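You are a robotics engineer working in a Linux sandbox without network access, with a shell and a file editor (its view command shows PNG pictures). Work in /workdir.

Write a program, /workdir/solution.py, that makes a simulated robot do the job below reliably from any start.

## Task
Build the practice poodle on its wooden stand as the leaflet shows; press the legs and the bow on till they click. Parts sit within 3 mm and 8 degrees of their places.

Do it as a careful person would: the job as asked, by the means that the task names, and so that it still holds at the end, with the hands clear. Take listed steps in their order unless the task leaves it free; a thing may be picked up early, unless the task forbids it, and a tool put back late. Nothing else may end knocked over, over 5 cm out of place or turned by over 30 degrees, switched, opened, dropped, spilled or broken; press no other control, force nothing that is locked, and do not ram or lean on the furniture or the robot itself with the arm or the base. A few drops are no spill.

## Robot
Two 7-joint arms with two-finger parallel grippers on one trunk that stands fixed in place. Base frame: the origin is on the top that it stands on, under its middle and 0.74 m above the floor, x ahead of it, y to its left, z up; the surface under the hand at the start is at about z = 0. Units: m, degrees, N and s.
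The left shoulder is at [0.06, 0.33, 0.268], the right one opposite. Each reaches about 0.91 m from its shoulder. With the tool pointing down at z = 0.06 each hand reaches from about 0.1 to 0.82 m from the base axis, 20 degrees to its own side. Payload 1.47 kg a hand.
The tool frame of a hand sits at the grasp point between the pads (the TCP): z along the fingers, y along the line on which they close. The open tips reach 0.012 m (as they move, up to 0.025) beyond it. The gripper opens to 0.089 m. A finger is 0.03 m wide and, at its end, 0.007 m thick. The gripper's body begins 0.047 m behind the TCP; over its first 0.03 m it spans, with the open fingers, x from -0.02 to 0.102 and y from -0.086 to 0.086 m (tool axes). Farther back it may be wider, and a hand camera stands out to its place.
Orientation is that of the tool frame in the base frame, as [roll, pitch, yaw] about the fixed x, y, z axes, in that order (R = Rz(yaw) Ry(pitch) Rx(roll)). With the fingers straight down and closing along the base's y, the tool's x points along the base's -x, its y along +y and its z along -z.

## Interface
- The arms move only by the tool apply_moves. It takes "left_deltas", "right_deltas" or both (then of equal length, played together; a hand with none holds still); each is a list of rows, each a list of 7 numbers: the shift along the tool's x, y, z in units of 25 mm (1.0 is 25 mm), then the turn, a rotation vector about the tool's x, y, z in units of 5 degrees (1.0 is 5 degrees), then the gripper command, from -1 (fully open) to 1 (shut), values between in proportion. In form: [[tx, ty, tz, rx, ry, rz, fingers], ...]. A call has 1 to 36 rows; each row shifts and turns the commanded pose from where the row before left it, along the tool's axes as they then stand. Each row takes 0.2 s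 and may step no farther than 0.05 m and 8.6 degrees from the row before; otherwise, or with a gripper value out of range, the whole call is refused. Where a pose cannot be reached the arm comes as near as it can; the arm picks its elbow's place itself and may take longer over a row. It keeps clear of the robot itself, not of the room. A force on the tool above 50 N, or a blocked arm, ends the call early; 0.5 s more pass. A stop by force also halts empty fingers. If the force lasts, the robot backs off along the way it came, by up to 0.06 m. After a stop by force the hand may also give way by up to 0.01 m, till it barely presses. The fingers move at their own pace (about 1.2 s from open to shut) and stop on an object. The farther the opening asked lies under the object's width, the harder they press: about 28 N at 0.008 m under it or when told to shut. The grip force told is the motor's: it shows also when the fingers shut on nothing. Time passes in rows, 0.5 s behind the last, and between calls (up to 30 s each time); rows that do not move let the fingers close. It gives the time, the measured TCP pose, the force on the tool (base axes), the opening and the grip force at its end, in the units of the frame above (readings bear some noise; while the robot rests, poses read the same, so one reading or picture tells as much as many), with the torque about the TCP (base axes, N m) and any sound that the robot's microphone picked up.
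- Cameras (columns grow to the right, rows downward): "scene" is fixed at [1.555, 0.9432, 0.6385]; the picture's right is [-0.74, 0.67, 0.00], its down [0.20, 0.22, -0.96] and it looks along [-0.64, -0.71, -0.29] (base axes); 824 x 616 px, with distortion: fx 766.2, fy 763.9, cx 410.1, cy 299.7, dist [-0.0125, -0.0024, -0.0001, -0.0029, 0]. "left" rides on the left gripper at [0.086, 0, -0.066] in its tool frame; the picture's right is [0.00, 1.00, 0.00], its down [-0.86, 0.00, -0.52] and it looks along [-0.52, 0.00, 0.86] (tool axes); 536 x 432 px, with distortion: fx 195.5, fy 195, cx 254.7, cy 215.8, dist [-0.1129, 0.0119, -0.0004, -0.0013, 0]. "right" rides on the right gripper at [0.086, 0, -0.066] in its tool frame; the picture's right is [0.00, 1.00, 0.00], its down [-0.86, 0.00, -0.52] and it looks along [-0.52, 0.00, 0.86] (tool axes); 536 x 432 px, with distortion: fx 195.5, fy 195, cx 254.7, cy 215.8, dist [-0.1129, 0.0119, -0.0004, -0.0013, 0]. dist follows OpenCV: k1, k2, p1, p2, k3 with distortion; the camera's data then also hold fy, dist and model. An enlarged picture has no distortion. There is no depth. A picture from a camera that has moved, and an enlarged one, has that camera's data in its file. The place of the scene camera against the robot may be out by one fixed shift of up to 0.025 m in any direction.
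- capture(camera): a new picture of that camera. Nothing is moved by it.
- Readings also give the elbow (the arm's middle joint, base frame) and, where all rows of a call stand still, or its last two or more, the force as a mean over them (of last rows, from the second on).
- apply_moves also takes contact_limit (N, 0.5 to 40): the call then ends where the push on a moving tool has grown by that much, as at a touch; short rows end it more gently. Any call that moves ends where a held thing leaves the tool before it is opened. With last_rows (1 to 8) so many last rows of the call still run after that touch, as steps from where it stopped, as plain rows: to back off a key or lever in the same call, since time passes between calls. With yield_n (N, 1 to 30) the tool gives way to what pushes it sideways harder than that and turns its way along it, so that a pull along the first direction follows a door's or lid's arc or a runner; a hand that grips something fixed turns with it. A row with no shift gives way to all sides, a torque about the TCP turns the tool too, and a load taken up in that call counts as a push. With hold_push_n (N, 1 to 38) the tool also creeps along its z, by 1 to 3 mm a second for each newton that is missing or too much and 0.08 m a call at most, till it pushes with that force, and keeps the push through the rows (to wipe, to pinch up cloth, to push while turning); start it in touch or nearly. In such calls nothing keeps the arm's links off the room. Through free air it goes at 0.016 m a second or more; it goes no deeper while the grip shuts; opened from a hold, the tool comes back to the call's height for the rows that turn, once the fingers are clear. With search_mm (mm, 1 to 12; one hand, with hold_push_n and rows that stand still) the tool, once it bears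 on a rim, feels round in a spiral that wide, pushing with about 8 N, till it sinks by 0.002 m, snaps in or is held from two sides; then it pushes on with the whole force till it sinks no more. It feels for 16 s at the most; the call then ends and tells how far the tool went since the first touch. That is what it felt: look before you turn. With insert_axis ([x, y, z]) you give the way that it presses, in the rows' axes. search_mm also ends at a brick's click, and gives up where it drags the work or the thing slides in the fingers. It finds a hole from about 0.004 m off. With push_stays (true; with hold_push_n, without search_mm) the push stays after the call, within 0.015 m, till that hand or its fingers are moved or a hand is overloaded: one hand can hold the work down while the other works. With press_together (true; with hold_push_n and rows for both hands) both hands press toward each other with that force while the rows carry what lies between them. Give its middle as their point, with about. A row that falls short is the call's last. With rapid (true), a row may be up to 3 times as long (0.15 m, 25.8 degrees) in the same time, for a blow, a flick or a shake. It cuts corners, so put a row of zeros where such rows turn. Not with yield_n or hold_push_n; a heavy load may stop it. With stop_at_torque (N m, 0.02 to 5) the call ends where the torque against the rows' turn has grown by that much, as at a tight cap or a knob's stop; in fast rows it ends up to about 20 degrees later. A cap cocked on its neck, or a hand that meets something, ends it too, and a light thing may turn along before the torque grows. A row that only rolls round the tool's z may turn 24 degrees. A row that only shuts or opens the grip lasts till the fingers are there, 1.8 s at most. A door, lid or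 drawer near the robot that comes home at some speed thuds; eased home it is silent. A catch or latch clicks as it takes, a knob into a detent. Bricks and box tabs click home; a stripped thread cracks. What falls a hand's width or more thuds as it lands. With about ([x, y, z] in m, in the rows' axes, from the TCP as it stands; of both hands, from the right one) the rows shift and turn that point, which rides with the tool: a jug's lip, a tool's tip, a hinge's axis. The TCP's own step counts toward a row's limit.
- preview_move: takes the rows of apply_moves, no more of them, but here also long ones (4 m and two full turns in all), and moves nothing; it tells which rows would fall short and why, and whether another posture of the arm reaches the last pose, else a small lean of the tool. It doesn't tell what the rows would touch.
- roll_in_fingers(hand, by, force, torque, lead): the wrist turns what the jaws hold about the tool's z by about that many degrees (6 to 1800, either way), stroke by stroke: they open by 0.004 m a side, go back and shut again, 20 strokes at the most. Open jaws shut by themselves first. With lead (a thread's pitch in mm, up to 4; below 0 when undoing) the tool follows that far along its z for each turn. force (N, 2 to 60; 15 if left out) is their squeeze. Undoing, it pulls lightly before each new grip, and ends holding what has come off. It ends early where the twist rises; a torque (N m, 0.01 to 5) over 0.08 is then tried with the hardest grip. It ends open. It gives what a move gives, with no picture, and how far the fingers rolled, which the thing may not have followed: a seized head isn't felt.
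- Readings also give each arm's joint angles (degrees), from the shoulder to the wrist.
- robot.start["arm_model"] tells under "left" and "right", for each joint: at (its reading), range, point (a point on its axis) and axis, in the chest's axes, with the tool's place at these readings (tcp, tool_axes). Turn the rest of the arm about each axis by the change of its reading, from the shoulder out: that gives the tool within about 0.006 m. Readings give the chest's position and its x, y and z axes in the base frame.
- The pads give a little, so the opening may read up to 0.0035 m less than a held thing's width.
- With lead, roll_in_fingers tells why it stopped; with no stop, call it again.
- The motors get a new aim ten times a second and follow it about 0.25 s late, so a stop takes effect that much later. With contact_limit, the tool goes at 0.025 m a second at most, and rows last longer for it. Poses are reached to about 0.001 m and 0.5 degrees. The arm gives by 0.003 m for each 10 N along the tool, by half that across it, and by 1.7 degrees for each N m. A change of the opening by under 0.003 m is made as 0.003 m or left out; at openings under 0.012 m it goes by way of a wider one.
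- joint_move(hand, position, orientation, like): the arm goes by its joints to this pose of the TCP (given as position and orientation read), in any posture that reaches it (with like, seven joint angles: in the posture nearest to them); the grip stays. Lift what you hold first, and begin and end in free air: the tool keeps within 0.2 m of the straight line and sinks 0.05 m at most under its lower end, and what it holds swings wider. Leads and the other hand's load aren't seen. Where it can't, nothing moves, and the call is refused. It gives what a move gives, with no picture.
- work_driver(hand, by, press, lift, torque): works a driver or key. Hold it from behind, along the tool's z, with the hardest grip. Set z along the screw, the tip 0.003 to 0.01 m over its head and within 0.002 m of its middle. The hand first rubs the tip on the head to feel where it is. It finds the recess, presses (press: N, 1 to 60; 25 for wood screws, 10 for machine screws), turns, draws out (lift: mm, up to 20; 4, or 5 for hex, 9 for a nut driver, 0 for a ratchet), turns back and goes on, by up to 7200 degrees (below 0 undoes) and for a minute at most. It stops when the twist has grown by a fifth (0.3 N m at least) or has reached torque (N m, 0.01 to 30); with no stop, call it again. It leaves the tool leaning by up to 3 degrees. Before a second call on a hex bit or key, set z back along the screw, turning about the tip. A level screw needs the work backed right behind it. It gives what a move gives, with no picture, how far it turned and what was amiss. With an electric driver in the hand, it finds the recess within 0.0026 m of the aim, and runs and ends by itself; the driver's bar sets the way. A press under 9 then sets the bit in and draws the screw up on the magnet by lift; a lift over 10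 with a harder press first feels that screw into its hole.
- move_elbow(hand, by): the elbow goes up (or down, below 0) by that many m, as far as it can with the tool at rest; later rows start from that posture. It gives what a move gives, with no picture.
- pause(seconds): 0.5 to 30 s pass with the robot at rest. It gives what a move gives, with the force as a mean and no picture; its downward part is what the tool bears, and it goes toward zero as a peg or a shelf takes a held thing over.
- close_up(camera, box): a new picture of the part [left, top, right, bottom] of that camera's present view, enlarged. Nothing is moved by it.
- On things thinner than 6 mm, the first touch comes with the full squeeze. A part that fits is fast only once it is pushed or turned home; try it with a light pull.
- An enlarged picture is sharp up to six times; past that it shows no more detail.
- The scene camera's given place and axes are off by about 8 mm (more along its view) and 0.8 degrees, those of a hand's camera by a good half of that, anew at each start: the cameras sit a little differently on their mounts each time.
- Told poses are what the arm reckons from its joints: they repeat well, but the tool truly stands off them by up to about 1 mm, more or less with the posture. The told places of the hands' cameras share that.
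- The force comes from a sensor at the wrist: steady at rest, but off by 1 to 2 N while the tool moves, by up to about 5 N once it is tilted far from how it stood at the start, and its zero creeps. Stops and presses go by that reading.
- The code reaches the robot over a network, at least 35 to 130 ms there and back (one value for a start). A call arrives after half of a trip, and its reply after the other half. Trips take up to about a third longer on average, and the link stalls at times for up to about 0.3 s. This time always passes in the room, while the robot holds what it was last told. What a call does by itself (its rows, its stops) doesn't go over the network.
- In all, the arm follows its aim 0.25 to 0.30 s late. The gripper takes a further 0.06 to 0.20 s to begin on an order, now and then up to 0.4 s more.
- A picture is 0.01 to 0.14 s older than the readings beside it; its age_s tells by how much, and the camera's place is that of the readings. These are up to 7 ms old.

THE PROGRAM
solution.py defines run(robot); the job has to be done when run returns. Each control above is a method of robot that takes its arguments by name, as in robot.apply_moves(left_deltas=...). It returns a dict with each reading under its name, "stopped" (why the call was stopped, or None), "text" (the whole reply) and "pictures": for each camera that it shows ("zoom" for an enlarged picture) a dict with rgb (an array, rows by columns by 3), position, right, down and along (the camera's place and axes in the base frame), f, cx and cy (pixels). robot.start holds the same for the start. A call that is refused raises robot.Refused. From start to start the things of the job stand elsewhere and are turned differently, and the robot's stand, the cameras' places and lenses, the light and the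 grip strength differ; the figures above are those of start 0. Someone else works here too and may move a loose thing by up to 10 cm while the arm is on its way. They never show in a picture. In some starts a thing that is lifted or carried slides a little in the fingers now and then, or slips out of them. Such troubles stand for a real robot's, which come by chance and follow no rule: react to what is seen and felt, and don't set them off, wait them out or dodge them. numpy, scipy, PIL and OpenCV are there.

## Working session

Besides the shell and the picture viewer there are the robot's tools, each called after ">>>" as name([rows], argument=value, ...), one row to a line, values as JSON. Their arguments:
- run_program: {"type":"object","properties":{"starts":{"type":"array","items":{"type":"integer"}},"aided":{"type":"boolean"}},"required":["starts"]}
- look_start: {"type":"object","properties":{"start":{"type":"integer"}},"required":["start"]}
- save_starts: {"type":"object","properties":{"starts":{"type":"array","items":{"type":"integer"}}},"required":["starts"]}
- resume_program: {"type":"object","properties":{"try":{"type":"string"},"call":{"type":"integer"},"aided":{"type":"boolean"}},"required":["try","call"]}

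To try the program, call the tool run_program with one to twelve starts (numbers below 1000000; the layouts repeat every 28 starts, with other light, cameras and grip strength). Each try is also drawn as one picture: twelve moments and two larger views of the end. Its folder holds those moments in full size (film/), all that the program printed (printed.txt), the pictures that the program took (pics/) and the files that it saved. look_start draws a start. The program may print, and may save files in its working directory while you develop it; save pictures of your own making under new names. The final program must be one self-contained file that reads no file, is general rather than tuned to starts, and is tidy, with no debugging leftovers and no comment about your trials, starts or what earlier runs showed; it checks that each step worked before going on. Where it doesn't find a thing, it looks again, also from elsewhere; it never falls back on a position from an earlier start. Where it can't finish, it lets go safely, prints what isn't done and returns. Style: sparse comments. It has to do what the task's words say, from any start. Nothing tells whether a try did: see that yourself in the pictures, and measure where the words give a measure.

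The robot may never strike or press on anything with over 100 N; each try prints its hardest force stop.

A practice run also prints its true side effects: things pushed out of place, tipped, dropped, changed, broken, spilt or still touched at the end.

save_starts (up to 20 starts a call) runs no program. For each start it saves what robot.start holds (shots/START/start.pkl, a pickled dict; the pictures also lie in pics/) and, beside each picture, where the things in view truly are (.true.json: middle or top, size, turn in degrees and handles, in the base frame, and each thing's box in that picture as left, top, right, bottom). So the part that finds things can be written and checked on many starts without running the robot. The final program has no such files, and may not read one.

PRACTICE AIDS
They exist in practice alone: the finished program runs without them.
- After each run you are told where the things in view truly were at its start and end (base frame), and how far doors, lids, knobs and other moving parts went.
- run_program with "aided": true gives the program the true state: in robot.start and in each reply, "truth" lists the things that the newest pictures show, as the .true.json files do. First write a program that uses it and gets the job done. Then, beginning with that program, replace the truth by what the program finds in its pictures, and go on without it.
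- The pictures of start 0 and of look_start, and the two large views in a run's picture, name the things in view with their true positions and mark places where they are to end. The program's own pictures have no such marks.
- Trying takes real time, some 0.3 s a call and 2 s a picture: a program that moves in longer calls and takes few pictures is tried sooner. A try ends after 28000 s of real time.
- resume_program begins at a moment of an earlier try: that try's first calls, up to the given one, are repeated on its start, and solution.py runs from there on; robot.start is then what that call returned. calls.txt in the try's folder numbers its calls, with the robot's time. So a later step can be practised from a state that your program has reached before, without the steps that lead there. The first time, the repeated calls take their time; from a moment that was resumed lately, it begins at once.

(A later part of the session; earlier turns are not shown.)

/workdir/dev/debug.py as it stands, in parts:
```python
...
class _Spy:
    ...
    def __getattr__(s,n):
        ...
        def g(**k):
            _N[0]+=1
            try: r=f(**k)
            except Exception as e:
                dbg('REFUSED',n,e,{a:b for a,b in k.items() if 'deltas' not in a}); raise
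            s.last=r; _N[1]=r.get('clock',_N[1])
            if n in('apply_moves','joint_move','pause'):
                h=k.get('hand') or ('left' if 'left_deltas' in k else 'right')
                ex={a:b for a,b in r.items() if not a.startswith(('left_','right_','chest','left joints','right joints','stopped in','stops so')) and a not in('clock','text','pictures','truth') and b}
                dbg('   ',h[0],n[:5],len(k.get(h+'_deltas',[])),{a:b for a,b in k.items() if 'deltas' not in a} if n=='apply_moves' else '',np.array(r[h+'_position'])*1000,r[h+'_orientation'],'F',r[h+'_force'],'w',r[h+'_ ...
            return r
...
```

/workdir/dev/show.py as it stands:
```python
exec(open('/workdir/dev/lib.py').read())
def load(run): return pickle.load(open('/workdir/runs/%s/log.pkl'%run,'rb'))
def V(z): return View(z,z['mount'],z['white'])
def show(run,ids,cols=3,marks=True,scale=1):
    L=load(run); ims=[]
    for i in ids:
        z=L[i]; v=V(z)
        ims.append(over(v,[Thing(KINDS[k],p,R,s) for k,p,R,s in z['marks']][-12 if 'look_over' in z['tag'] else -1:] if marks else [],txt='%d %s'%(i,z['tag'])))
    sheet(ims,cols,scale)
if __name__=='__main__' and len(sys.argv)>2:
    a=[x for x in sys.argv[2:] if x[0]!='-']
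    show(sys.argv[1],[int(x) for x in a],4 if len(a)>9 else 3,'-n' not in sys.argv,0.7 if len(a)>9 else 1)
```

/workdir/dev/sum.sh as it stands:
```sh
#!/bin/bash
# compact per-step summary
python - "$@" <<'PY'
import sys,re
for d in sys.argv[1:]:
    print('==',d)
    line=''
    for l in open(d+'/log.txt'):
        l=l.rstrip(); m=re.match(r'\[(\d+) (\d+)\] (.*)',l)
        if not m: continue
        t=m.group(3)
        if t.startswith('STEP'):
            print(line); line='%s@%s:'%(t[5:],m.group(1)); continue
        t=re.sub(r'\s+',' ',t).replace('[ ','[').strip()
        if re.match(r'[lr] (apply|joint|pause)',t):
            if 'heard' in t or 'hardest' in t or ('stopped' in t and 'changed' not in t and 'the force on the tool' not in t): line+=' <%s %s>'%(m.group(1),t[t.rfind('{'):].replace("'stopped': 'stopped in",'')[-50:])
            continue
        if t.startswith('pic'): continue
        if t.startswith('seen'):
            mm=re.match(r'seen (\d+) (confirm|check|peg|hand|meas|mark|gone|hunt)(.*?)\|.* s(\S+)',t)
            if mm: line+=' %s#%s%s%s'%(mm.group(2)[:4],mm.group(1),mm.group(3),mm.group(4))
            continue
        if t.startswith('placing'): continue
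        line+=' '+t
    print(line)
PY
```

```bash
cd /workdir && cat > dev/s2.sh <<'E'
#!/bin/bash
# shorter summary: s2.sh RUN regex
/workdir/dev/sum.sh /workdir/runs/$1 | grep -E "$2" | sed -E 's/ conf#[0-9]+ \[[^]]*\] [0-9.-]+ [0-9.-]+//g; s/ mark#[0-9]+ [0-9.]+//; s/inserted/ins/g; s/<([0-9]+) [^>]*(snap|thud|click)[^>]*>/<\1 \2>/g'
E
chmod +x dev/s2.sh; for s in 1 2 3; do dev/s2.sh 017_start$s 'TROUBLE|^19|^15|^8 '; done; dev/s2.sh 017_start6 'TROUBLE|^[0-3] ' | head -6; dev/s2.sh 017_start9 TROUBLE | head -2; dev/s2.sh 017_start21 'TROUBLE|^19'
```

```text
8 body@276: plan right True 0.0 [8. -0. 49.6] clear [24.9, 24.9] meas#79 0.71 hold [0.5 0.4 0.7] 55.6 peg#83 [-0.4 -0.1] 0.73 peg#84 [0.3 -6.8] 0.12 hand#85 [554.8 21.7 169.2] 83.8 0.43 None ins [0.5 0.8 0. ] chec#86 [0.2 1. ] -0.0 0.59
15 head@429: plan left True 0.0 [0. 0. 68.7] clear [24.9, 24.9] meas#136 0.73 hold [-0.1 0.3 -0.3] 4.8 peg#140 [1.6 -0.3] 0.91 peg#141 [1.4 -0.6] 0.41 hand#142 [558.3 74.9 277.8] 83.9 0.23 None ins [0.4 -0. 0.3] chec#143 [0.6 0.2] -0.3 0.37
19 bow@516: plan left True 3.25 [-20. 0. 18.6] clear [3.7, 11.1] meas#169 0.85 hold [-0.5 -0.2 1. ] 42.0 peg#172 [-1. 4.2] 0.28 peg#174 [0.7 -3.3] 0.49 peg#175 [-1.6 2.6] 0.25 hand#176 [559. 76.4 327.6] -96.2 0.71 None ins [0.2 -0.3 -3. ] <542 snap> chec#177 [-0.1 -0.4] -1.3 0.71
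0 leg@33: plan right True 0.0 [0. 0. 75.] clear [14.4, 24.9] meas#15 0.84 hold [0.1 -0.4 -0.4] 15.5 peg#19 [0.3 -1. ] 0.82 peg#20 [0. -0.9] 0.72 ins [0.5 0.4 17.2] ins [1.3 1.5 17.4] ins [-1.8 -1.3 20.2] ins [3.8 1.7 18.4] ins [-3.8 -1.8 20.4] ins [4.6 3.9 18.6] ins [-4.7 -4.5 20.9] ins [1.8 -1.2 20.2] ins [-1.5 1.2 20.7] TROUBLE the leg would not go on setdown [413.5 -108.4 0. ] [0.3 0.1 0.6] inspected [408.1 -110.7 48. ] tilt 0.5 low -0.59
8 body@307: plan right True 0.0 [8. -0. 49.6] clear [24.9, 24.9] meas#89 0.72 hold [-0.1 0.1 -0.2] 55.6 peg#93 [-0.3 -1.1] 0.74 peg#94 [-5.5 3.4] 0.04 hand#95 [525.3 4.9 169.4] 85.9 0.41 None ins [0.3 0.6 0.3] chec#96 [0.7 0.4] -0.1 0.59
15 head@459: plan left True 0.0 [0. 0. 68.7] clear [24.9, 24.9] meas#146 0.72 hold [-0.2 -0.3 -0.6] 4.8 peg#150 [0.6 -0.2] 0.91 peg#151 [0.7 -0.4] 0.40 hand#152 [527.8 56.5 277.6] 86.6 0.29 None ins [0.3 0.2 0.3] chec#153 [-0.1 0.6] -0.2 0.38
19 bow@547: plan left True 2.25 [-16. 0. 18.6] clear [1.5, 8.1] meas#179 0.87 hold [-0. -0.1 0.8] 42.4 REFUSED joint_move it found no way there; nothing moved {'hand': 'left', 'position': [0.5298127429725588, 0.07562777650706584, 0.4], 'orientation': [168.05890562658877, -89.79550068980525, -81.46268623663273], 'like': [0.5879336703311253, 6.83868157338631, 0.02568712666257511, 114.55793794742272, 88.3743339220282, 92.28175385549127, -121.43257094331373]} peg#182 [-0.9 0.4] 0.46 peg#183 [-0.8 0.2] 0.44 hand#184 [528.5 56.3 327.8] -93.6 0.61 None <570 snap> ins [0.2 -1. 1.2] chec#185 [-0.1 -0.4] -1.2 0.72
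8 body@239: plan right True 0.0 [8. -0. 49.6] clear [24.9, 24.9] meas#82 0.69 hold [0.2 -0. 0.4] 55.6 peg#86 [0.9 -0.6] 0.74 peg#87 [4.7 -7.4] 0.06 hand#88 [533.2 95.3 170.3] 103.2 0.41 None ins [0.5 0.5 0.1] chec#89 [-0.3 0.7] -0.1 0.57
15 head@391: plan left True 0.0 [0. 0. 68.7] clear [24.9, 24.9] meas#139 0.73 hold [0.5 -0.1 -0.8] 4.9 peg#143 [0. 0.7] 0.90 peg#144 [3.1 0. ] 0.28 hand#145 [522.2 146.2 277.9] 103.4 0.33 None ins [0. -0.2 0.2] chec#146 [0.1 0.1] -0.1 0.40
19 bow@478: plan left False 0.75 [0. -10. 20.5] clear [12.2, 24.9] meas#172 0.86 hold [-0. 0. 0.5] 15.7 setdown [581.5 342.3 10.7] [-0.2 -0.1 -0.2] inspected [581.4 331.1 10.6] tilt 3.6 low 3.13
19 bow@501: plan left True 2.25 [-16. 0. 18.6] clear [24.9, 8.1] meas#179 0.87 hold [-0.4 -0.5 0.7] 42.8 peg#182 [0.9 0.3] 0.54 peg#183 [0.8 0.3] 0.54 hand#184 [521.6 146.8 327.9] -76.5 0.62 None <520 snap> ins [0.4 -0.4 1.1] chec#185 [0.7 -0.8] 1.6 0.71
0 leg@33: plan right True 0.0 [0. 0. 75.] clear [9.4, 24.9] meas#15 0.83 hold [-0.3 -0.2 0. ] 16.1 peg#19 [0.8 -0.3] 0.79 peg#20 [0.7 -0.5] 0.62 ins [0.4 0.4 1.8] <52 snap> chec#21 [-1.9 -1.1] 0.0 0.44
1 leg@55: plan right True 0.0 [0. 0. 75.] clear [9.4, 24.9] meas#23 0.82 hold [-0.2 -0.1 -0.7] 16.1 peg#27 [0.7 0.1] 0.76 peg#28 [0.7 -0.4] 0.61 ins [0.2 -0. 1.5] chec#29 [-1.3 -0.7] 0.0 0.45 touch [0.6 0.2 1.6] pressed [-2.5 -1.9 1.3] <82 snap> pressed [-6.4 -4.5 -0.2] snap
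2 leg@83: plan right True 1.5 [6. 0. 75.] clear [15.2, 9.7] meas#31 0.82 hold [-0.2 -0.2 -0.6] 16.1 TROUBLE no free way for the right arm setdown [465.7 -122. 0. ] [-0. -0.3 0.3] inspected [465.6 -122.8 47.7] tilt 0.5 low -0.88
2 leg@107: plan right True 0.0 [0. 0. 75.] clear [24.9, 15.7] meas#38 0.53 hold [0.3 -0. -0.7] 16.1 peg#42 [0.1 -0.8] 0.78 peg#43 [0.2 -1. ] 0.57 ins [0.1 -0. 0.9] <126 snap> chec#44 [-1.4 -1.3] 0.0 0.40
3 leg@129: plan right True 2.0 [-11.6 0. 73.8] clear [24.9, 14.2] meas#46 0.84 hold [0.2 -0.4 -0.2] 16.1 peg#50 [-0.3 -0.4] 0.79 peg#51 [0. -0.2] 0.27 ins [0.1 -0.1 1.1] chec#52 [-0.6 -0.7] 0.0 0.39 touch [-0.2 0.3 1.5] <156 snap> pressed [-1.6 -0.9 0.2] snap
13 neck ruff@356: plan left True 0.0 [0. 0. 25.8] clear [23.5, 16.2] meas#127 0.81 hold [0.1 0. 0.6] 47.3 peg#131 [1.3 -4.6] 0.12 peg#133 [0.1 -0.2] 0.71 peg#135 [1.2 -4.6] 0.13 TROUBLE the place for the neck ruff was not found setdown [507.6 103.8 0. ] [0.3 -0.1 0.2] inspected [507.8 103.6 11.1] tilt 2.06 low -1.18
0 leg@33: plan right True 0.0 [0. 0. 75.] clear [11.9, 24.9] meas#15 0.77 hold [-0.1 0.1 0. ] 15.6 peg#19 [0.2 -0.5] 0.79 peg#20 [0.2 -0.4] 0.71 ins [0.3 0.9 17.1] ins [1.7 1.2 17.5] ins [-1.7 -1.5 19.9] ins [3.8 2.7 17.9] ins [-3.5 -2.5 20.4] ins [4.7 3.4 18. ] ins [-4.7 -3.1 20.6] ins [1.3 -2.1 20.4] ins [-1. 2.1 20.5] TROUBLE the leg would not go on <78 ng left the tool; the commanded pose is now the '}>
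14 collar@484: plan left True 1.5 [0. 0. 30.] clear [10.1, 6.3] meas#146 0.92 hold [-0.1 0.5 0. ] 32.8 peg#150 [-1.5 0.3] 0.11 peg#152 [0. -0.1] 0.76 peg#154 [-1.3 0.7] 0.10 TROUBLE the place for the collar was not found setdown [532.3 327.3 4. ] [0.5 -0.5 0.4] inspected [532.6 326.8 9.7] tilt 0.0 low 4.19
2 leg@88: plan right True 0.0 [0. 0. 75.] clear [9.3, 15.7] meas#31 0.83 <96 {'hardest pres': '37 N'}> <98 {'hardest pres': '37 N'}> hold [-0.6 0.1 1.8] 15.9 TROUBLE no free way for the right arm <99 {'hardest pres': '37 N'}> <100 {'hardest pres': '37 N'}> <101 {'hardest pres': '37 N'}> <102 {'hardest pres': '37 N'}> <103 orce on the tool changed', 'hardest pres': '37 N'}> setdown [319. 154.5 4. ] [-0.2 -0.2 0. ] <104 {'hardest pres': '37 N'}> <105 {'hardest pres': '37 N'}> <106 {'hardest pres': '37 N'}> <107 {'hardest pres': '37 N'}> <109 {'hardest pres': '37 N'}> <111 {'hardest pres': '37 N'}> inspected [319.3 154. 52.9] tilt 0.5 low 4.26
6 ankle pompom@209: <210 {'hardest pres': '37 N'}> <211 {'hardest pres': '37 N'}> plan right True 1.5 [0. 0. 38.4] clear [12.0, 4.4] <213 {'hardest pres': '37 N'}> <214 {'hardest pres': '37 N'}> meas#70 0.91 <216 {'hardest pres': '37 N'}> <218 {'hardest pres': '37 N'}> <220 {'hardest pres': '37 N'}> hold [0.3 0.4 1. ] 28.1 <221 {'hardest pres': '37 N'}> <222 {'hardest pres': '37 N'}> peg#74 [-0.4 -0.1] 0.75 <225 {'hardest pres': '37 N'}> peg#75 [0.1 0.2] 0.67 <227 {'hardest pres': '37 N'}> <228 orce on the tool changed', 'hardest pres': '37 N'}> <229 orce on the tool changed', 'hardest pres': '37 N'}> <230 orce on the tool changed', 'hardest pres': '37 N'}> ins [0.2 0.3 46.4] <231 {'hardest pres': '37 N'}> <232 orce on the tool changed', 'hardest pres': '37 N'}> <233 orce on the tool changed', 'hardest pres': '37 N'}> <234 orce on the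 tool changed', 'hardest pres': '37 N'}> ins [0.9 0.9 55. ] <235 {'hardest pres': '37 N'}> <236 orce on the tool changed', 'hardest pres': '37 N'}> <237 orce on the tool changed', 'hardest pres': '37 N'}> ins [-1.1 -1.1 69.6] <238 {'hardest pres': '37 N'}> <239 orce on the tool changed', 'hardest pres': '37 N'}> <240 orce on the tool changed', 'hardest pres': '37 N'}> <241 orce on the tool changed', 'hardest pres': '37 N'}> ins [3.3 2.9 63.5] <242 {'hardest pres': '37 N'}> <243 orce on the tool changed', 'hardest pres': '37 N'}> <244 orce on the tool changed', 'hardest pres': '37 N'}> <245 orce on the tool changed', 'hardest pres': '37 N'}> <246 orce on the tool changed', 'hardest pres': '37 N'}> ins [-2.5 -2.6 70.1] <247 {'hardest pres': '37 N'}> <248 orce on the tool changed', 'hardest pres': '37 N'}> <249 orce on the tool changed', 'hardest pres': '37 N'}> <250 orce on the tool changed', 'hardest pres': '37 N'}> ins [3.8 3.3 66.7] <251 {'hardest pres': '37 N'}> <252 orce on the tool changed', 'hardest pres': '37 N'}> <253 orce on the tool changed', 'hardest pres': '37 N'}> ins [-3.8 -4. 83. ] <254 {'hardest pres': '37 N'}> <255 orce on the tool changed', 'hardest pres': '37 N'}> <256 orce on the tool changed', 'hardest pres': '37 N'}> ins [1.1 -0.8 70.3] <257 {'hardest pres': '37 N'}> <258 orce on the tool changed', 'hardest pres': '37 N'}> <259 orce on the tool changed', 'hardest pres': '37 N'}> <260 orce on the tool changed', 'hardest pres': '37 N'}> <261 orce on the tool changed', 'hardest pres': '37 N'}> ins [-1. 1.3 59.4] TROUBLE the ankle pompom would not go on <262 {'hardest pres': '37 N'}> <263 {'hardest pres': '37 N'}> <264 {'hardest pres': '37 N'}> <265 {'hardest pres': '37 N'}> <266 orce on the tool changed', 'hardest pres': '37 N'}> setdown [448.1 -180.3 0.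 ] [0.2 -0.2 1.3] <267 {'hardest pres': '37 N'}> <268 {'hardest pres': '37 N'}> <269 {'hardest pres': '37 N'}> <270 {'hardest pres': '37 N'}> <272 {'hardest pres': '37 N'}> <273 {'hardest pres': '37 N'}> <274 {'hardest pres': '37 N'}> <276 {'hardest pres': '37 N'}> <277 {'hardest pres': '37 N'}> <278 {'hardest pres': '37 N'}> inspected [443.6 -183.5 13.4] tilt 0.0 low -0.15
6 ankle pompom@279: <280 {'hardest pres': '37 N'}> plan right True 1.5 [0. 0. 38.4] clear [24.9, 4.4] <282 {'hardest pres': '37 N'}> <283 {'hardest pres': '37 N'}> meas#80 0.90 <285 {'hardest pres': '37 N'}> <287 {'hardest pres': '37 N'}> <289 {'hardest pres': '37 N'}> hold [-0.3 0.3 1.2] 28.1 <290 {'hardest pres': '37 N'}> <291 {'hardest pres': '37 N'}> peg#84 [-0.5 -0.6] 0.75 <294 {'hardest pres': '37 N'}> peg#85 [-0.2 -0.6] 0.66 <296 {'hardest pres': '37 N'}> <297 orce on the tool changed', 'hardest pres': '37 N'}> <298 orce on the tool changed', 'hardest pres': '37 N'}> ins [0.9 0.3 65.8] <299 {'hardest pres': '37 N'}> <300 orce on the tool changed', 'hardest pres': '37 N'}> <301 orce on the tool changed', 'hardest pres': '37 N'}> <302 orce on the tool changed', 'hardest pres': '37 N'}> ins [0.8 1. 52.7] <303 {'hardest pres': '37 N'}> <304 orce on the tool changed', 'hardest pres': '37 N'}> <305 orce on the tool changed', 'hardest pres': '37 N'}> ins [-1.4 -1.2 68.9] <306 {'hardest pres': '37 N'}> <307 orce on the tool changed', 'hardest pres': '37 N'}> <308 orce on the tool changed', 'hardest pres': '37 N'}> <309 orce on the tool changed', 'hardest pres': '37 N'}> <310 orce on the tool changed', 'hardest pres': '37 N'}> ins [2.5 2.4 59.6] <311 {'hardest pres': '37 N'}> <312 orce on the tool changed', 'hardest pres': '37 N'}> <313 orce on the tool changed', 'hardest pres': '37 N'}> ins [-2.3 -1.5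 70.2] <314 {'hardest pres': '37 N'}> <315 orce on the tool changed', 'hardest pres': '37 N'}> <316 orce on the tool changed', 'hardest pres': '37 N'}> <317 orce on the tool changed', 'hardest pres': '37 N'}> ins [3.2 3. 63.8] <318 {'hardest pres': '37 N'}> <319 orce on the tool changed', 'hardest pres': '37 N'}> <320 orce on the tool changed', 'hardest pres': '37 N'}> ins [-3.2 -4.5 83.2] <321 {'hardest pres': '37 N'}> <322 orce on the tool changed', 'hardest pres': '37 N'}> <323 orce on the tool changed', 'hardest pres': '37 N'}> ins [1.3 -0.4 70.9] <324 {'hardest pres': '37 N'}> <325 orce on the tool changed', 'hardest pres': '37 N'}> <326 orce on the tool changed', 'hardest pres': '37 N'}> ins [-1.3 1.1 70.9] TROUBLE the ankle pompom would not go on <327 {'hardest pres': '37 N'}> <328 {'hardest pres': '37 N'}> <329 {'hardest pres': '37 N'}> <330 {'hardest pres': '37 N'}> <331 orce on the tool changed', 'hardest pres': '37 N'}> setdown [448.1 -180.3 0. ] [0.2 -0.2 2.2] <332 {'hardest pres': '37 N'}> <333 {'hardest pres': '37 N'}> <334 {'hardest pres': '37 N'}> <335 {'hardest pres': '37 N'}> <337 {'hardest pres': '37 N'}> <338 {'hardest pres': '37 N'}> <339 {'hardest pres': '37 N'}> <341 {'hardest pres': '37 N'}> <342 {'hardest pres': '37 N'}> <343 {'hardest pres': '37 N'}> inspected [441.7 -184.8 13.5] tilt 0.0 low -0.02
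19 bow@628: <629 {'hardest pres': '37 N'}> plan right True 2.25 [-16. 0. 18.6] clear [24.9, 8.1] <631 {'hardest pres': '37 N'}> <632 {'hardest pres': '37 N'}> <633 {'hardest pres': '37 N'}> <634 {'hardest pres': '37 N'}> meas#196 0.86 <636 {'hardest pres': '37 N'}> <638 {'hardest pres': '37 N'}> <640 {'hardest pres': '37 N'}> hold [0.3 0.1 -0.5] 42.9 <641 {'hardest pres': '37 N'}> <642 {'hardest pres': '37 N'}> <643 {'hardest pres': '37 N'}> peg#199 [-5.7 0.8] 0.24 <645 {'hardest pres': '37 N'}> <646 {'hardest pres': '37 N'}> <648 {'hardest pres': '37 N'}> <649 {'hardest pres': '37 N'}> peg#201 [-5. 0.7] 0.25 <651 {'hardest pres': '37 N'}> <652 {'hardest pres': '37 N'}> <654 {'hardest pres': '37 N'}> <655 {'hardest pres': '37 N'}> peg#203 [-4.8 0.5] 0.26 <657 {'hardest pres': '37 N'}> <658 {'hardest pres': '37 N'}> TROUBLE the place for the bow was not found <660 {'hardest pres': '37 N'}> <661 {'hardest pres': '37 N'}> <662 orce on the tool changed', 'hardest pres': '37 N'}> setdown [588.7 -317.5 10.7] [0.2 0.9 0.8] <663 {'hardest pres': '37 N'}> <664 {'hardest pres': '37 N'}> <665 {'hardest pres': '37 N'}> <666 {'hardest pres': '37 N'}> <668 {'hardest pres': '37 N'}> <670 {'hardest pres': '37 N'}> inspected [604.8 -317. 10.9] tilt 7.5 low 2.96
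19 bow@671: <672 {'hardest pres': '37 N'}> <673 {'hardest pres': '37 N'}> plan right False 1.5 [-10. 0. 20.1] clear [24.9, 24.9] <675 {'hardest pres': '37 N'}> <676 {'hardest pres': '37 N'}> <677 {'hardest pres': '37 N'}> meas#209 0.81 <679 {'hardest pres': '37 N'}> <681 {'hardest pres': '37 N'}> <683 {'hardest pres': '37 N'}> hold [0.3 -0.3 0.7] 42.9 <684 {'hardest pres': '37 N'}> <685 {'hardest pres': '37 N'}> <686 {'hardest pres': '37 N'}> <687 orce on the tool changed', 'hardest pres': '37 N'}> setdown [531.8 -274.5 10.7] [0.3 0.1 0.9] <688 {'hardest pres': '37 N'}> <689 {'hardest pres': '37 N'}> <690 {'hardest pres': '37 N'}> <691 {'hardest pres': '37 N'}> <693 {'hardest pres': '37 N'}> <695 {'hardest pres': '37 N'}> inspected [543.1 -274.6 10.7] tilt 7.76 low 2.63
19 bow@696: <697 {'hardest pres': '37 N'}> <698 {'hardest pres': '37 N'}> plan right False 3.0 [-16. 0. 20.1] clear [24.9, 24.9] <700 {'hardest pres': '37 N'}> <701 {'hardest pres': '37 N'}> <702 {'hardest pres': '37 N'}> meas#216 0.81 <704 {'hardest pres': '37 N'}> <706 {'hardest pres': '37 N'}> <708 {'hardest pres': '37 N'}> hold [-0.1 -0.3 0.5] 42.9 <709 {'hardest pres': '37 N'}> <710 {'hardest pres': '37 N'}> <711 {'hardest pres': '37 N'}> <712 orce on the tool changed', 'hardest pres': '37 N'}> setdown [607.3 -338.4 10.7] [0. 0.2 0.7] <713 {'hardest pres': '37 N'}> <714 {'hardest pres': '37 N'}> <715 {'hardest pres': '37 N'}> <716 {'hardest pres': '37 N'}> <718 {'hardest pres': '37 N'}> <720 {'hardest pres': '37 N'}> inspected [616.5 -338.4 10.9] tilt 7.28 low 2.92
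19 bow@721: <722 {'hardest pres': '37 N'}> <723 {'hardest pres': '37 N'}> plan right False 3.0 [-16. 0. 20.1] clear [24.9, 19.7] <725 {'hardest pres': '37 N'}> <726 {'hardest pres': '37 N'}> <727 {'hardest pres': '37 N'}> meas#223 0.82 <729 {'hardest pres': '37 N'}> <731 {'hardest pres': '37 N'}> <733 {'hardest pres': '37 N'}> hold [-0.8 0.2 0.7] 42.9 <734 {'hardest pres': '37 N'}> <735 {'hardest pres': '37 N'}> <736 {'hardest pres': '37 N'}> <737 orce on the tool changed', 'hardest pres': '37 N'}> setdown [551.5 -275.7 10.7] [0. 0.3 1. ] <738 {'hardest pres': '37 N'}> <739 {'hardest pres': '37 N'}> <740 {'hardest pres': '37 N'}> <741 {'hardest pres': '37 N'}> <743 {'hardest pres': '37 N'}> <745 {'hardest pres': '37 N'}> inspected [560.5 -275.4 10.7] tilt 7.76 low 2.62
19 bow@746: <747 {'hardest pres': '37 N'}> <748 {'hardest pres': '37 N'}> plan right False 3.0 [-16. 0. 20.1] clear [19.6, 23.9] <750 {'hardest pres': '37 N'}> <751 {'hardest pres': '37 N'}> <752 {'hardest pres': '37 N'}> meas#230 0.81 <754 {'hardest pres': '37 N'}> <756 {'hardest pres': '37 N'}> <758 {'hardest pres': '37 N'}> hold [0.3 -0.2 0.4] 42.9 <759 {'hardest pres': '37 N'}> <760 {'hardest pres': '37 N'}> <761 {'hardest pres': '37 N'}> <762 {'hardest pres': '37 N'}> <763 orce on the tool changed', 'hardest pres': '37 N'}> setdown [352.9 134.5 10.7] [0.5 0.2 0.5] <764 {'hardest pres': '37 N'}> <765 {'hardest pres': '37 N'}> <766 {'hardest pres': '37 N'}> <767 {'hardest pres': '37 N'}> <769 {'hardest pres': '37 N'}> <771 {'hardest pres': '37 N'}> inspected [358.5 142. 10.8] tilt 5.73 low 2.85
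19 bow@772: <773 {'hardest pres': '37 N'}> <774 {'hardest pres': '37 N'}> <775 {'hardest pres': '37 N'}> plan left True 2.25 [-16. 0. 18.6] clear [22.6, 8.1] <777 {'hardest pres': '37 N'}> <778 {'hardest pres': '37 N'}> <779 {'hardest pres': '37 N'}> meas#237 0.87 <781 {'hardest pres': '37 N'}> <783 {'hardest pres': '37 N'}> <785 {'hardest pres': '37 N'}> hold [-0.3 -0.3 0.6] 43.3 <786 {'hardest pres': '37 N'}> <787 {'hardest pres': '37 N'}> <788 {'hardest pres': '37 N'}> peg#240 [-4.8 1.6] 0.25 <790 {'hardest pres': '37 N'}> <791 {'hardest pres': '37 N'}> <793 {'hardest pres': '37 N'}> <794 {'hardest pres': '37 N'}> peg#242 [0.5 -1. ] 0.48 <796 {'hardest pres': '37 N'}> peg#243 [0.6 -0.9] 0.44 hand#244 [432.8 -26.4 327.8] -34.1 0.63 None <799  robot's body; short by ", 'hardest pres': '37 N'}> TROUBLE the left arm fell short <800 {'hardest pres': '37 N'}> <801 {'hardest pres': '37 N'}> <802 {'hardest pres': '37 N'}> <803 {'hardest pres': '37 N'}> <804 rce on the tool changed ', 'hardest pres': '37 N'}> setdown [359.8 157. 10.7] [-0.3 -0.1 -0.1] <805 {'hardest pres': '37 N'}> <806 {'hardest pres': '37 N'}> <807 {'hardest pres': '37 N'}> <808 {'hardest pres': '37 N'}> <810 {'hardest pres': '37 N'}> <812 {'hardest pres': '37 N'}> inspected [368.3 152.3 10.2] tilt 13.15 low 1.32
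19 bow@813: <814 {'hardest pres': '37 N'}> plan left False 5.0 [-15.8 0. 18. ] clear [24.9, 24.9] <816 {'hardest pres': '37 N'}> <817 {'hardest pres': '37 N'}> meas#249 0.77 <819 {'hardest pres': '37 N'}> <821 {'hardest pres': '37 N'}> <823 {'hardest pres': '37 N'}> hold [0.2 -0.2 0.2] 42.9 <824 {'hardest pres': '37 N'}> <825 {'hardest pres': '37 N'}> <826 {'hardest pres': '37 N'}> <827 rce on the tool changed ', 'hardest pres': '37 N'}> setdown [313.3 209.3 10.7] [0.2 0.4 1.3] <828 {'hardest pres': '37 N'}> <829 {'hardest pres': '37 N'}> <830 {'hardest pres': '37 N'}> <831 {'hardest pres': '37 N'}> <833 {'hardest pres': '37 N'}> <835 {'hardest pres': '37 N'}> inspected [323.5 204.6 10.5] tilt 13.15 low 1.54
19 bow@836: <837 {'hardest pres': '37 N'}> plan left False 4.0 [-0. 0. 20.1] clear [24.9, 24.9] <839 {'hardest pres': '37 N'}> <840 {'hardest pres': '37 N'}> meas#256 0.84 <842 {'hardest pres': '37 N'}> <844 {'hardest pres': '37 N'}> <846 {'hardest pres': '37 N'}> hold [-0.3 -0.2 0.6] 42.9 <847 {'hardest pres': '37 N'}> <848 {'hardest pres': '37 N'}> <849 {'hardest pres': '37 N'}> <850 rce on the tool changed ', 'hardest pres': '37 N'}> setdown [494.7 89.6 6.7] [-0.5 0.6 1.4] <851 {'hardest pres': '37 N'}> <852 {'hardest pres': '37 N'}> <853 {'hardest pres': '37 N'}> <854 {'hardest pres': '37 N'}> <855 {'hardest pres': '37 N'}> <856 {'hardest pres': '37 N'}> <858 {'hardest pres': '37 N'}> <859 {'hardest pres': '37 N'}> <860 {'hardest pres': '37 N'}> <862 {'hardest pres': '37 N'}> <863 {'hardest pres': '37 N'}> <864 {'hardest pres': '37 N'}> inspected [503.7 84.8 7.1] tilt 78.0 low -3.76 <866 {'hardest pres': '37 N'}>
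```

```bash
cd /workdir && sed -i "s/ or 'hardest' in t//" dev/sum.sh && sed -i "s/'stopped in','stops so'/'stopped in','stopped (','hardest','stops so'/" dev/debug.py && cat > dev/lg.sh <<'E'
#!/bin/bash
awk -F'[][ ]' -v a=$2 -v b=$3 '$2>=a && $2<=b' /workdir/runs/$1/log.txt | grep -v '  pic ' | sed -E "s/,? ?'hardest pres': '[0-9]+ N'//; s/ +/ /g; s/'stopped': 'stopped in (row [0-9]+) \([a-z]+ hand\): the force on the tool changed[^']*'/\1 touch/; s/'contact_limit': /cl/; s/\{\}//g" | cut -c1-${4:-190}
E
chmod +x dev/lg.sh; dev/lg.sh 017_start2 46 53; echo; dev/lg.sh 017_start9 74 79;  echo; dev/lg.sh 017_start21 94 101; dev/lg.sh 017_start21 227 230;  dev/lg.sh 017_start21 796 800 300; grep -n "insert" -A22 dev/src_v1/*.py | grep -A22 "def insert" | cut -d- -f3- | cut -c1-150
```

```text
[46 70] seen 18 | stand [525.4 5.8 0. ] 86.4 s0.87
[47 70] seen 19 peg [ 0.3 -1. ] | stand [525.7 4.9 0. ] 86.4 s0.82
[48 73] r apply 8  [508.3 55.3 145.2] [179.9, -0.2, 41.6] F [-0.2, 0.1, 0.4] w 15.5 22.4 [40, 27, 0, 94, 0, 58, 0] 
[49 73] seen 20 peg [ 0. -0.9] | stand [525.4 5. 0. ] 86.4 s0.72
[49 73]
[50 75] r apply 7  [508.2 54.3 120.9] [179.9, -0.2, 41.6] F [-0.2, 0.2, -0.2] w 15.5 21.8 [40, 29, 0, 95, 0, 55, 0] 
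[51 77] r apply 12 {cl6} [508.7 54.2 109.8] [179.9, -0.2, 41.6] F [-0.1, 0.1, 0.1] w 15.5 21.7 [40, 29, 0, 96, 0, 53, 0] {row 6 touch}
[52 78] r apply 9 {cl6} [508.9 54.5 109.8] [179.9, -0.2, 41.6] F [0.0, 0.0, 0.1] w 15.5 21.9 [40, 30, 0, 96, 0, 53, 0] {row 3 touch}
[52 78] inserted [ 0.5 0.4 17.2]
[53 80] r apply 2  [509.7 55.5 121. ] [179.9, -0.2, 41.6] F [-0.4, 0.2, 0.0] w 15.5 22.0 [40, 29, 0, 95, 0, 55, 0] 

[74 103] r apply 2  [462.3 61.3 121.1] [-179.9, -0.4, 43.1] F [0.0, 0.2, -0.4] w 15.6 23.5 [41, 23, 3, 104, -1, 51, 2] 
[75 105] r apply 12 {cl6} [462.6 61.4 113.5] [-179.9, -0.3, 43.1] F [-0.3, 0.1, 0.5] w 15.6 23.6 [41, 24, 3, 104, -1, 50, 2] {row 5 touch}
[76 106] r apply 10 {cl6} [462.8 61.6 113.5] [-179.9, -0.4, 43.1] F [0.0, 0.1, 0.5] w 15.6 24.1 [40, 24, 3, 104, -1, 50, 2] {row 3 touch}
[76 106] inserted [-1. 2.1 20.5]
[76 106] TROUBLE the leg would not go on
[77 107] r apply 1  [462.7 61.4 134.2] [-179.9, -0.3, 43.1] F [-0.2, -0.1, 0.1] w 15.6 23.6 [40, 22, 3, 103, -1, 53, 2] 
[78 109] r joint 0 [ 455.9 -132.4 134.2] [180.0, -0.5, 30.0] F [0.0, 0.2, -0.2] w 6.0 0.0 [21, 1, 5, 131, 0, 46, -3] {'stopped': 'stopped (right hand): the held thing left the tool; the comm
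[79 110] r apply 1  [ 456. -132.1 134.3] [180.0, -0.5, 30.1] F [0.0, 0.2, 0.1] w 25.2 0.0 [21, 1, 5, 131, 0, 46, -3] 

[94 132] r apply 7  [ 749.8 -206.7 136.7] [-179.8, 0.0, 14.9] F [0.0, 0.1, 0.4] w 24.8 0.0 [9, 56, 0, 46, 0, 76, -4] 
[95 132] seen 32 confirm [ 0.2 0.4 -0. ] 0.79 | leg [ 749.9 -206.7 4. ] 15.0 s0.79
[96 134] r apply 11 {cl5} [ 750.5 -206.9 81.8] [-179.8, -0.1, 14.9] F [-0.4, -0.1, 0.1] w 24.8 0.1 [9, 58, 0, 52, 0, 69, -4] 
[97 134] seen 33 confirm [ 0.4 0.4 -0. ] 0.69 | leg [ 750.1 -206.6 4. ] 15.0 s0.69
[98 136] r apply 1  [ 750. -206.3 80.8] [-179.9, -0.2, 14.9] F [-0.2, 0.0, 0.2] w 15.9 24.3 [9, 58, 0, 52, 0, 68, -4] 
[98 136] hold [-0.6 0.1 1.8] 15.9
[98 136] TROUBLE no free way for the right arm
[99 138] r apply 6  [ 750.1 -206.5 141.9] [-179.8, -0.2, 14.9] F [0.1, -0.2, -0.3] w 15.9 24.5 [9, 56, 0, 46, 0, 77, -4] 
[100 140] r joint 0 [319.1 154.5 141.1] [-179.8, -0.2, 59.9] F [-0.3, -0.2, -0.3] w 15.9 24.7 [60, 20, 1, 105, 0, 53, 2] 
[101 141] r apply 1  [319.5 154.9 120.7] [-179.8, -0.2, 59.8] F [-0.3, -0.1, 0.2] w 15.9 24.2 [59, 21, 2, 107, 0, 51, 2] 
[227 317] r apply 7  [452.4 -12.1 162.3] [179.9, 0.1, 38.5] F [-0.2, -0.2, -0.2] w 28.1 8.7 [-6, 15, 48, 114, -14, 55, 10] 
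[228 319] r apply 20 {cl6} [452.8 -11.8 139.6] [179.9, 0.1, 38.5] F [0.3, 0.5, -0.8] w 32.6 21.1 [-5, 18, 47, 116, -16, 52, 12] {row 7 touch}
[229 321] r apply 15 {cl6} [453. -11.8 120.3] [179.9, 0.1, 38.5] F [0.1, 0.0, -1.6] w 32.9 23.8 [-3, 20, 45, 117, -18, 50, 13] {row 6 touch}
[230 322] r apply 11 {cl6} [452.9 -11.6 119.8] [179.8, 0.2, 38.5] F [-0.4, -0.5, -0.9] w 32.9 23.4 [-3, 20, 45, 117, -18, 50, 14] {row 2 touch}
[230 322] inserted [ 0.2 0.3 46.4]
[796 1180] l apply 2  [416.9 -15.7 344.1] [-1.4, -90.0, 147.5] F [0.9, 2.1, 0.4] w 43.3 14.2 [-25, -70, 73, 147, 170, 28, -106] 
[797 1180] seen 243 peg [ 0.6 -0.9] | stand [476.6 -57.9 0. ] 145.8 s0.44
[798 1180] seen 244 hand [432.8 -26.4 327.8] -34.1 | bow [433. -26.6 327.8] -32.7 s0.63
[798 1180] None
[799 1182] l apply 8  [417.2 -17.1 318.3] [8.7, -90.0, 137.4] F [1.1, 2.3, 0.3] w 43.3 14.1 [-26, -72, 77, 148, 175, 30, -106] {'left hand ou': "row 6 (row 6: the arm would meet the robot's body; short by "}
[799 1182] TROUBLE the left arm fell short
[800 1184] l apply 7  [416.8 -18.1 400.1] [154.0, -90.0, -8.0] F [0.6, 2.4, 0.1] w 43.3 12.9 [-23, -65, 65, 142, 158, 24, -103] 
```

```bash
cd /workdir && python dev/show.py 017_start21 33 75 76 199 240 244 -n; dev/lg.sh 017_start6 368 378 | grep seen
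```

```text
[370 525] seen 130 | stand [396.8 32.4 0. ] 129.5 s0.69
[371 525] seen 131 peg [ 1.3 -4.6] | stand [398.1 27.8 0. ] 129.5 s0.12
[373 526] seen 132 | stand [408.8 18. 0. ] 129.5 s0.68
[374 526] seen 133 peg [ 0.1 -0.2] | stand [409. 17.8 0. ] 129.5 s0.71
[376 527] seen 134 | stand [396.5 32.9 0. ] 129.5 s0.68
[377 527] seen 135 peg [ 1.2 -4.6] | stand [397.7 28.3 0. ] 129.5 s0.13
```

View /workdir/v/a.png

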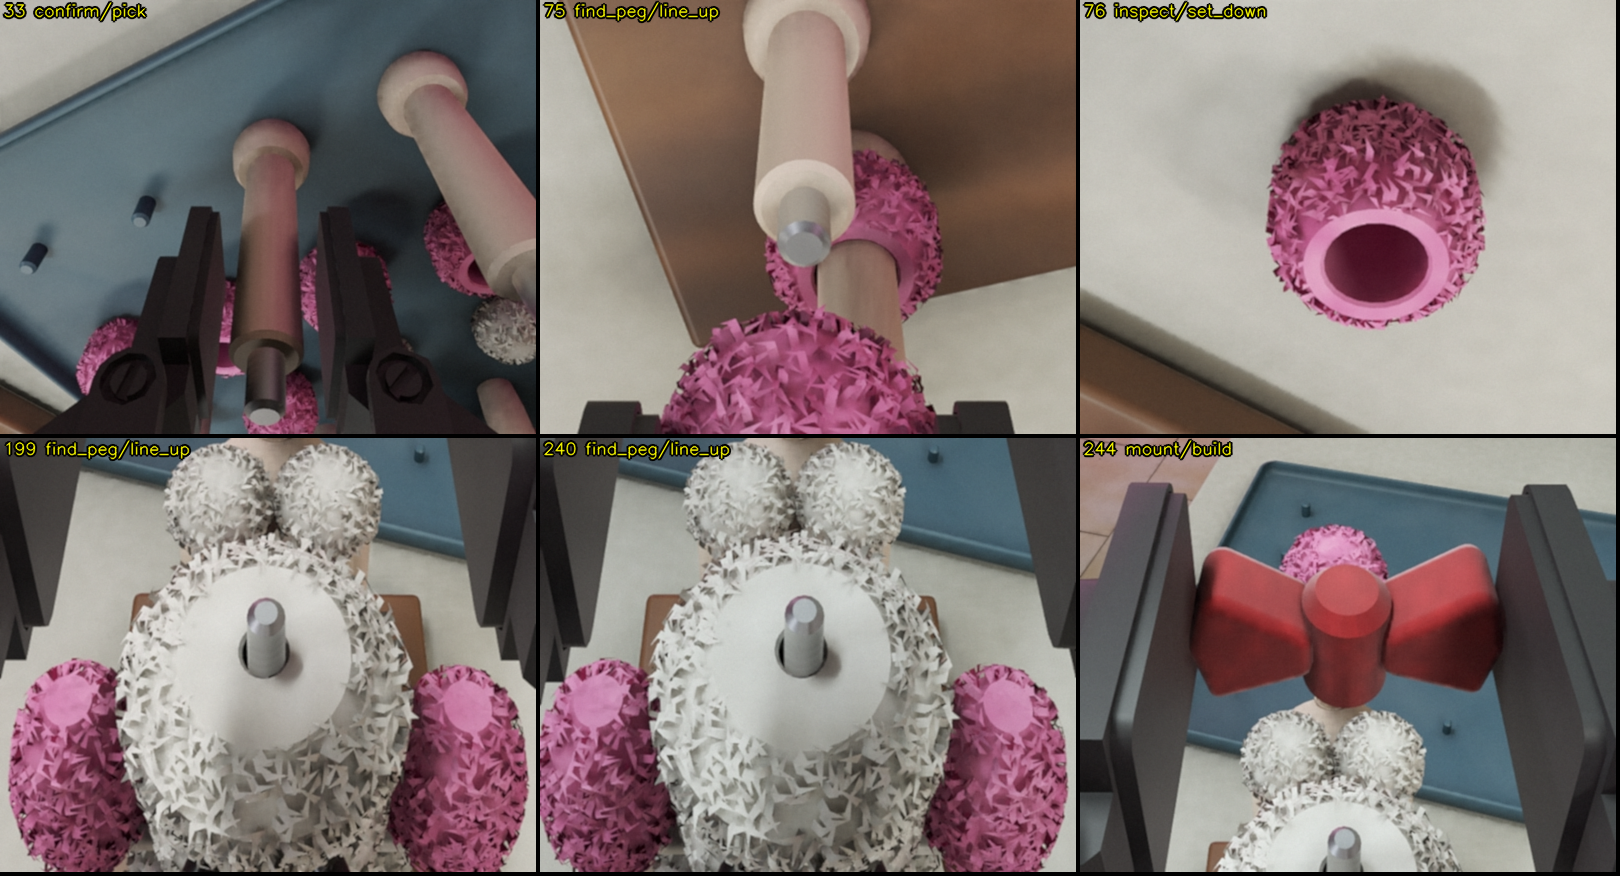

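```bash
cd /workdir && grep -n -B3 -A12 "contact_limit\|feel(" dev/src_v1/[f-g]*.py | grep -A16 "def place" | cut -c1-170 | head -5; grep -h -n "feel(\|yield" dev/src_v1/*.py; grep -n "37 N" runs/017_start21/log.txt | head -1 | cut -c1-250; dev/lg.sh 017_start21 79 87; for r in 016_start0 016_start9 017_start1 017_start2 017_start3 017_start9 017_start21; do dev/sum.sh runs/$r | grep -E "^[0-7] " | sed -E 's/^([0-9]+) [^:]*:/\1/; s/plan [a-z]+ (True|False) ([0-9.]+).*hold (\[[^]]*\]).*peg#[0-9]+ \[[^]]*\] [0-9.]+/c\2/; s/inserted \[[-0-9.]+ [-0-9.]+ ([-0-9. ]+)\]/\1/g; s/(<[0-9]|chec|TROUB).*//' | tr '\n' ';' | cut -c1-330; echo; done
```

```text
113:    def feel(self, p, step, limit):
122:        self.feel(self.aim[0] - (force + 4) * way / way[2], 3, force)
72:        yield p + max(floor + min(kind.tip, 4) - corner, 0) * UP, R, abs(lean) / 3
74:            yield p + (12 - corner) * UP, R, abs(lean) / 3 + 1
188:        if not arm.feel(p, 5, 5):
244:            arm.feel(p - 3 * UP, 3 if rise < 25 else 5, 6)
266:        arm.feel(top - 4 * UP, 3, 3)
155:[96 134]     r apply 11 {'contact_limit': 5} [ 750.5 -206.9   81.8] [-179.8, -0.1, 14.9] F [-0.4, -0.1, 0.1] w 24.8 0.1 [9, 58, 0, 52, 0, 69, -4] {'hardest pres': '37 N'}
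[79 110] r apply 9 {cl6} [506.8 -99.9 94. ] [-180.0, -0.1, 24.2] F [0.5, -0.1, 1.0] w 15.9 24.1 [6, 17, 21, 119, -9, 44, 9] {row 8 touch}
[79 110] inserted [-0.3 0.3 1. ]
[80 112] r apply 8 {cl15} [ 506.1 -100.6 94. ] [-179.8, -0.6, 24.2] F [0.7, 0.0, 0.7] w 15.9 23.2 [6, 17, 21, 120, -8, 43, 9] {row 7 touch}
[81 113] r apply 1  [ 506.1 -100.7 92.9] [-179.7, -0.1, 24.2] F [-0.1, 0.3, 0.1] w 24.8 0.0 [6, 17, 21, 120, -8, 43, 9] 
[82 115] r apply 6  [ 506.7 -100.1 167.1] [-179.7, -0.2, 24.2] F [-0.2, -0.1, -0.3] w 24.8 0.0 [5, 10, 22, 115, -4, 54, 6] 
[83 115] seen 29 check [-1. -0.4] 0.0 | leg [ 506.2 -100.4 18. ] 24.0 s0.46
[84 117] r apply 1  [ 506.7 -100.2 166.5] [179.8, 0.0, 24.1] F [-0.4, -0.1, 0.0] w 0.0 22.9 [5, 10, 22, 115, -5, 54, 6] 
[85 118] r apply 5  [507.6 -99.5 148.2] [179.8, 0.0, 24.1] F [-0.3, 0.0, -0.2] w 0.0 22.8 [5, 12, 22, 116, -6, 52, 7] 
[86 120] r apply 5 {cl3} [507.6 -99.4 140.8] [179.8, 0.0, 24.1] F [0.0, -0.3, 0.4] w 0.0 22.2 [6, 13, 22, 116, -6, 51, 7] {row 5 touch}
[86 120] touch [0.4 0.7 1.5]
[87 122] r apply 13 {cl28} [ 506.3 -100.2 139.8] [179.9, -2.2, 24.1] F [-0.7, -0.3, 1.4] w 0.0 22.2 [5, 11, 22, 119, -6, 47, 7] {'stopped': 'stopped in row 11 (right hand): the force on the 
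[87 122] pressed [-0.9 -0.1 0.5] snap
0 c0.0 1.  [-0.1 0.1 1.1] ;1 c0.0 1.3 [0.4 0.3 0.7] ;2 c0.0 0.8 [0. 0.3 0.6] ;3 c0.0 1.2 [0. 0.4 0.8] ;4 c1.5 -0.1 [0.6 0.9 1. ] ;5 c1.5 0.1 [-0.7 -0.3 0.8] ;6 c1.5 -0.2 [-0.3 0. 0.5] ;7 c1.5 1.7 [-0.8 0. 0.6] ;

0 c0.0 16.9 [-0.4 0.3 -0.5] 1.3 [0.2 0.4 0.8] ;1 c0.0 18.2 [-0.1 0.5 0.7] 2.  [0.5 -0.1 -0.6] ;2 c0.0 1.2 [-0.2 -0.1 0.3] ;3 c0.0 1.2 [-0.3 0.2 1. ] ;4 gone#46 -0.01 inspected [573.3 -402.9 17.1] tilt 0.0 low 3.62 c1.5 0.6 [-0.1 0.1 0.9] ;5 c1.5 -0.5 [0. 0.3 1. ] ;6 c1.5 -0.2 [0.8 0.5 1.1] ;7 c1.5 0.2 [-0.6 -0.2 1.1] ;

0 c0.0 17.2 17.9 18.1 19.7 19.7 19.6 20.  18.  1.2 ;1 c0.0 1.6 ;2 c0.0 21.9 22.9 5.4 ;3 c0.0 1.4 ;4 c1.5 0.1 ;5 c1.5 -0.5 ;6 c1.5 -0.3 ;7 c1.5 51.7 57.9 -0.4 ;

0 c0.0 17.2 17.4 20.2 18.4 20.4 18.6 20.9 20.2 20.7 ;0 c0.0 1.  ;1 c0.0 17.4 17.9 1.  ;2 c0.0 17.3 18.2 1.5 ;3 c0.0 1.  ;4 c1.5 0.2 ;5 c1.5 0.  ;6 c1.5 -0.4 ;7 c1.5 0.1 ;

0 c0.0 1.2 ;1 c0.0 1.3 ;2 c0.0 1.2 ;3 c0.0 1.3 ;4 gone#46 -0.03 inspected [595.1 -298.7 17.7] tilt 0.0 low 4.24 c1.5 -0.2 ;5 c1.5 -0.3 ;6 c1.5 -0.3 ;7 c1.5 -0.2 ;

0 c0.0 17.1 17.5 19.9 17.9 20.4 18.  20.6 20.4 20.5 ;0 hunt#22 0.49 inspected [440. -138.9 17.2] tilt 85.01 low 0.2 c0.0 17.3 17.9 18.3 19.9 1.2 ;1 c0.0 1.3 ;2 c0.0 1.1 ;3 plan right False 10.0 [48.5 0. 47. ] clear [7.9, 8.5] meas#50 0.60 conf#51 [0.9 -0.4 0.3] 0.58 0.58 conf#52 [1. -0.5 0.3] 0.49 0.49 hold [0.2 -0.1 0.4] 15.6 s

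0 c0.0 0.8 ;1 c0.0 1.  ;2 plan right True 0.0 [0. 0. 75.] clear [9.3, 15.7] meas#31 0.83 mark#31 0.75 conf#32 [0.2 0.4 -0. ] 0.79 0.79 conf#33 [0.4 0.4 -0. ] 0.69 0.69 hold [-0.6 0.1 1.8] 15.9 ;2 c0.0 1.2 ;3 c2.0 1.1 ;4 c1.5 0.3 ;5 c1.5 0.  ;6 c1.5 46.4 55.  69.6 63.5 70.1 66.7 83.  70.3 59.4 ;6 c1.5 65.8 52.7 68.9 59.6 70.2 63.
```

```bash
cd /workdir && f=$(grep -l "rise < 25" dev/src_v1/*.py); sed -n 222,258p $f; for r in 014_start0 014_start7 015_start1 015_start2 015_start3 015_start5 015_start8 015_start10 015_start11; do dev/sum.sh runs/$r | grep -E "^[0-3] " | grep -oE "(peg#[0-9]+ |hold |inserted |lowered |down )\[[^]]*\]" | sed 's/peg#[0-9]*/p/' | tr '\n' ' ' | cut -c1-420; echo; done
```

```text
        lie = self.placing(arm, step, hold)
        rise = step.top - step.seat[2]
        p, R = hold.tool(self.stand.point(*step.seat), self.stand.R @ lie)
        aside = self.stand.point(*step.seat) - R @ arm.camera
        hang = arm.p[2] - hold.thing(arm.p, arm.R).p[2]
        z = max(room.height(arm.p, aside, 70 + step.kind.radius) + hang + 20, p[2] + rise + 45)
        if step.kind.name == "bow":
            arm.move(at_height(arm.p, 400), step=25)
            arm.swing(at_height(p, 400), R)
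        else:
            arm.move(at_height(arm.p, z), (at_height(aside, z), R), step=25)
        self.find_stand(arm.look(self.stand.p, 140))
        base = self.find_peg(arm, step)
        p, R = hold.tool(base.point(*step.seat), base.R @ lie)
        arm.move((at_height(p, arm.aim[0][2]), R), p + (rise + 15 + 1.1 * min(step.kind.radius, 30)) * UP, step=25)
        other = self.find_peg(arm, step)
        dbg("pegdiff", R.T @ (other.p - base.p))
        self.in_hand(arm)
        arm.move(p + (rise + 2) * UP, step=12)
        dbg("landing", arm.p - p - (rise + 2) * UP)
        arm.heard = ""
        for _ in range(5):
            arm.feel(p - 3 * UP, 3 if rise < 25 else 5, 6)
            if arm.p[2] - p[2] < 2.5:
                break
        dbg("inserted", arm.p - p, arm.force)
        arm.grip(step.kind.width + 9)
        self.hold = None
        self.done += 1
        arm.move(at_height(arm.p, max(self.room().height(p, p, 150) + 50, arm.p[2] + 50)), step=25)
        seat = Thing(step.kind, base.point(*step.seat), base.R @ lie)
        view = arm.look(seat.middle, max(step.kind.radius, step.kind.height / 2) + 15)
        seen = view.match(seat, 8, 0.9)
        mark(view, [seen], "check %s" % (seen.p - seat.p))
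        if step.clicks and "snap" not in arm.heard:
            self.click(arm, seat)

hold [0.1 -0.3 74.7] inserted [-0.4 -0.1 1.2] hold [-0.3 0. 74.5] inserted [0.4 0.5 1.4] hold [-0.2 0. 74.8] inserted [0.2 0.3 2.8] hold [-0.1 0.5 74. ] inserted [0.3 0. 1.4] 

hold [-0.4 -0.4 74.7] inserted [0.4 0. 1.1] hold [0.2 0.1 75. ] inserted [0.1 -0. 1.2] hold [0.5 -0.2 74.9] inserted [0.2 0. 1.3] hold [-0.3 0.2 74.5] inserted [0. -0.4 1.5] 

hold [0.3 -0. 74.4] inserted [0.1 0. 1.1] hold [0.1 -0.2 74.6] inserted [0.3 0.2 1.3] hold [-0.3 -0.1 75. ] inserted [-0.1 0.1 1.3] hold [0.4 -0.2 74.1] inserted [0.3 0. 1.4] 

hold [-0.2 0.3 74.3] inserted [-0.3 -0. 1. ] hold [-0.3 0.2 74.1] inserted [0.2 0.3 1.3] hold [0.2 0.5 74.4] inserted [0. 0.1 1.1] hold [0.3 -0.4 74.4] inserted [0. -0.3 1.2] 

hold [-0.1 -0.1 74.1] inserted [-0. -0.1 1.3] hold [0.8 -0.1 75.1] inserted [-0. 0. 1.3] hold [0.2 -0.1 74.8] inserted [0.1 0.3 1.3] hold [-0.4 0.4 74.6] inserted [0.3 -0.1 1.1] 

hold [0. -0.2 75. ] inserted [-0.5 0.3 1.3] hold [0. 0.4 74.1] inserted [-0.2 -0.5 1.5] hold [0. -0.3 74.4] inserted [0.4 0. 1.5] hold [-0.2 0.1 74.4] inserted [-0.2 0.3 1.3] 

hold [-0.5 -0.1 74.7] inserted [0.1 0.6 0.7] hold [-0.3 0. 75. ] inserted [-0. 0.2 1.1] hold [0.3 -0.4 75.3] inserted [0.3 0.3 1.2] hold [0.1 0.4 74.5] inserted [0.2 -0.2 1.3] 

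hold [0.1 -0.4 74.2] inserted [0.3 0.5 1.7] hold [-0.1 -0.6 75.3] inserted [0.3 -0.4 1. ] hold [0.1 -0.5 74.7] inserted [0.4 -0.4 1.2] hold [0.6 -0.4 74.4] inserted [0.5 0.2 1.2] 

hold [-0. 0. 74.8] inserted [0.4 0.3 1.1] hold [-0.2 -0.3 75.2] inserted [0.3 -0.3 1.2] hold [-0.2 -0.1 74.9] inserted [0.3 -0.1 1.4] hold [0.4 0.8 74.2] inserted [0.4 0.2 1.1] 
```

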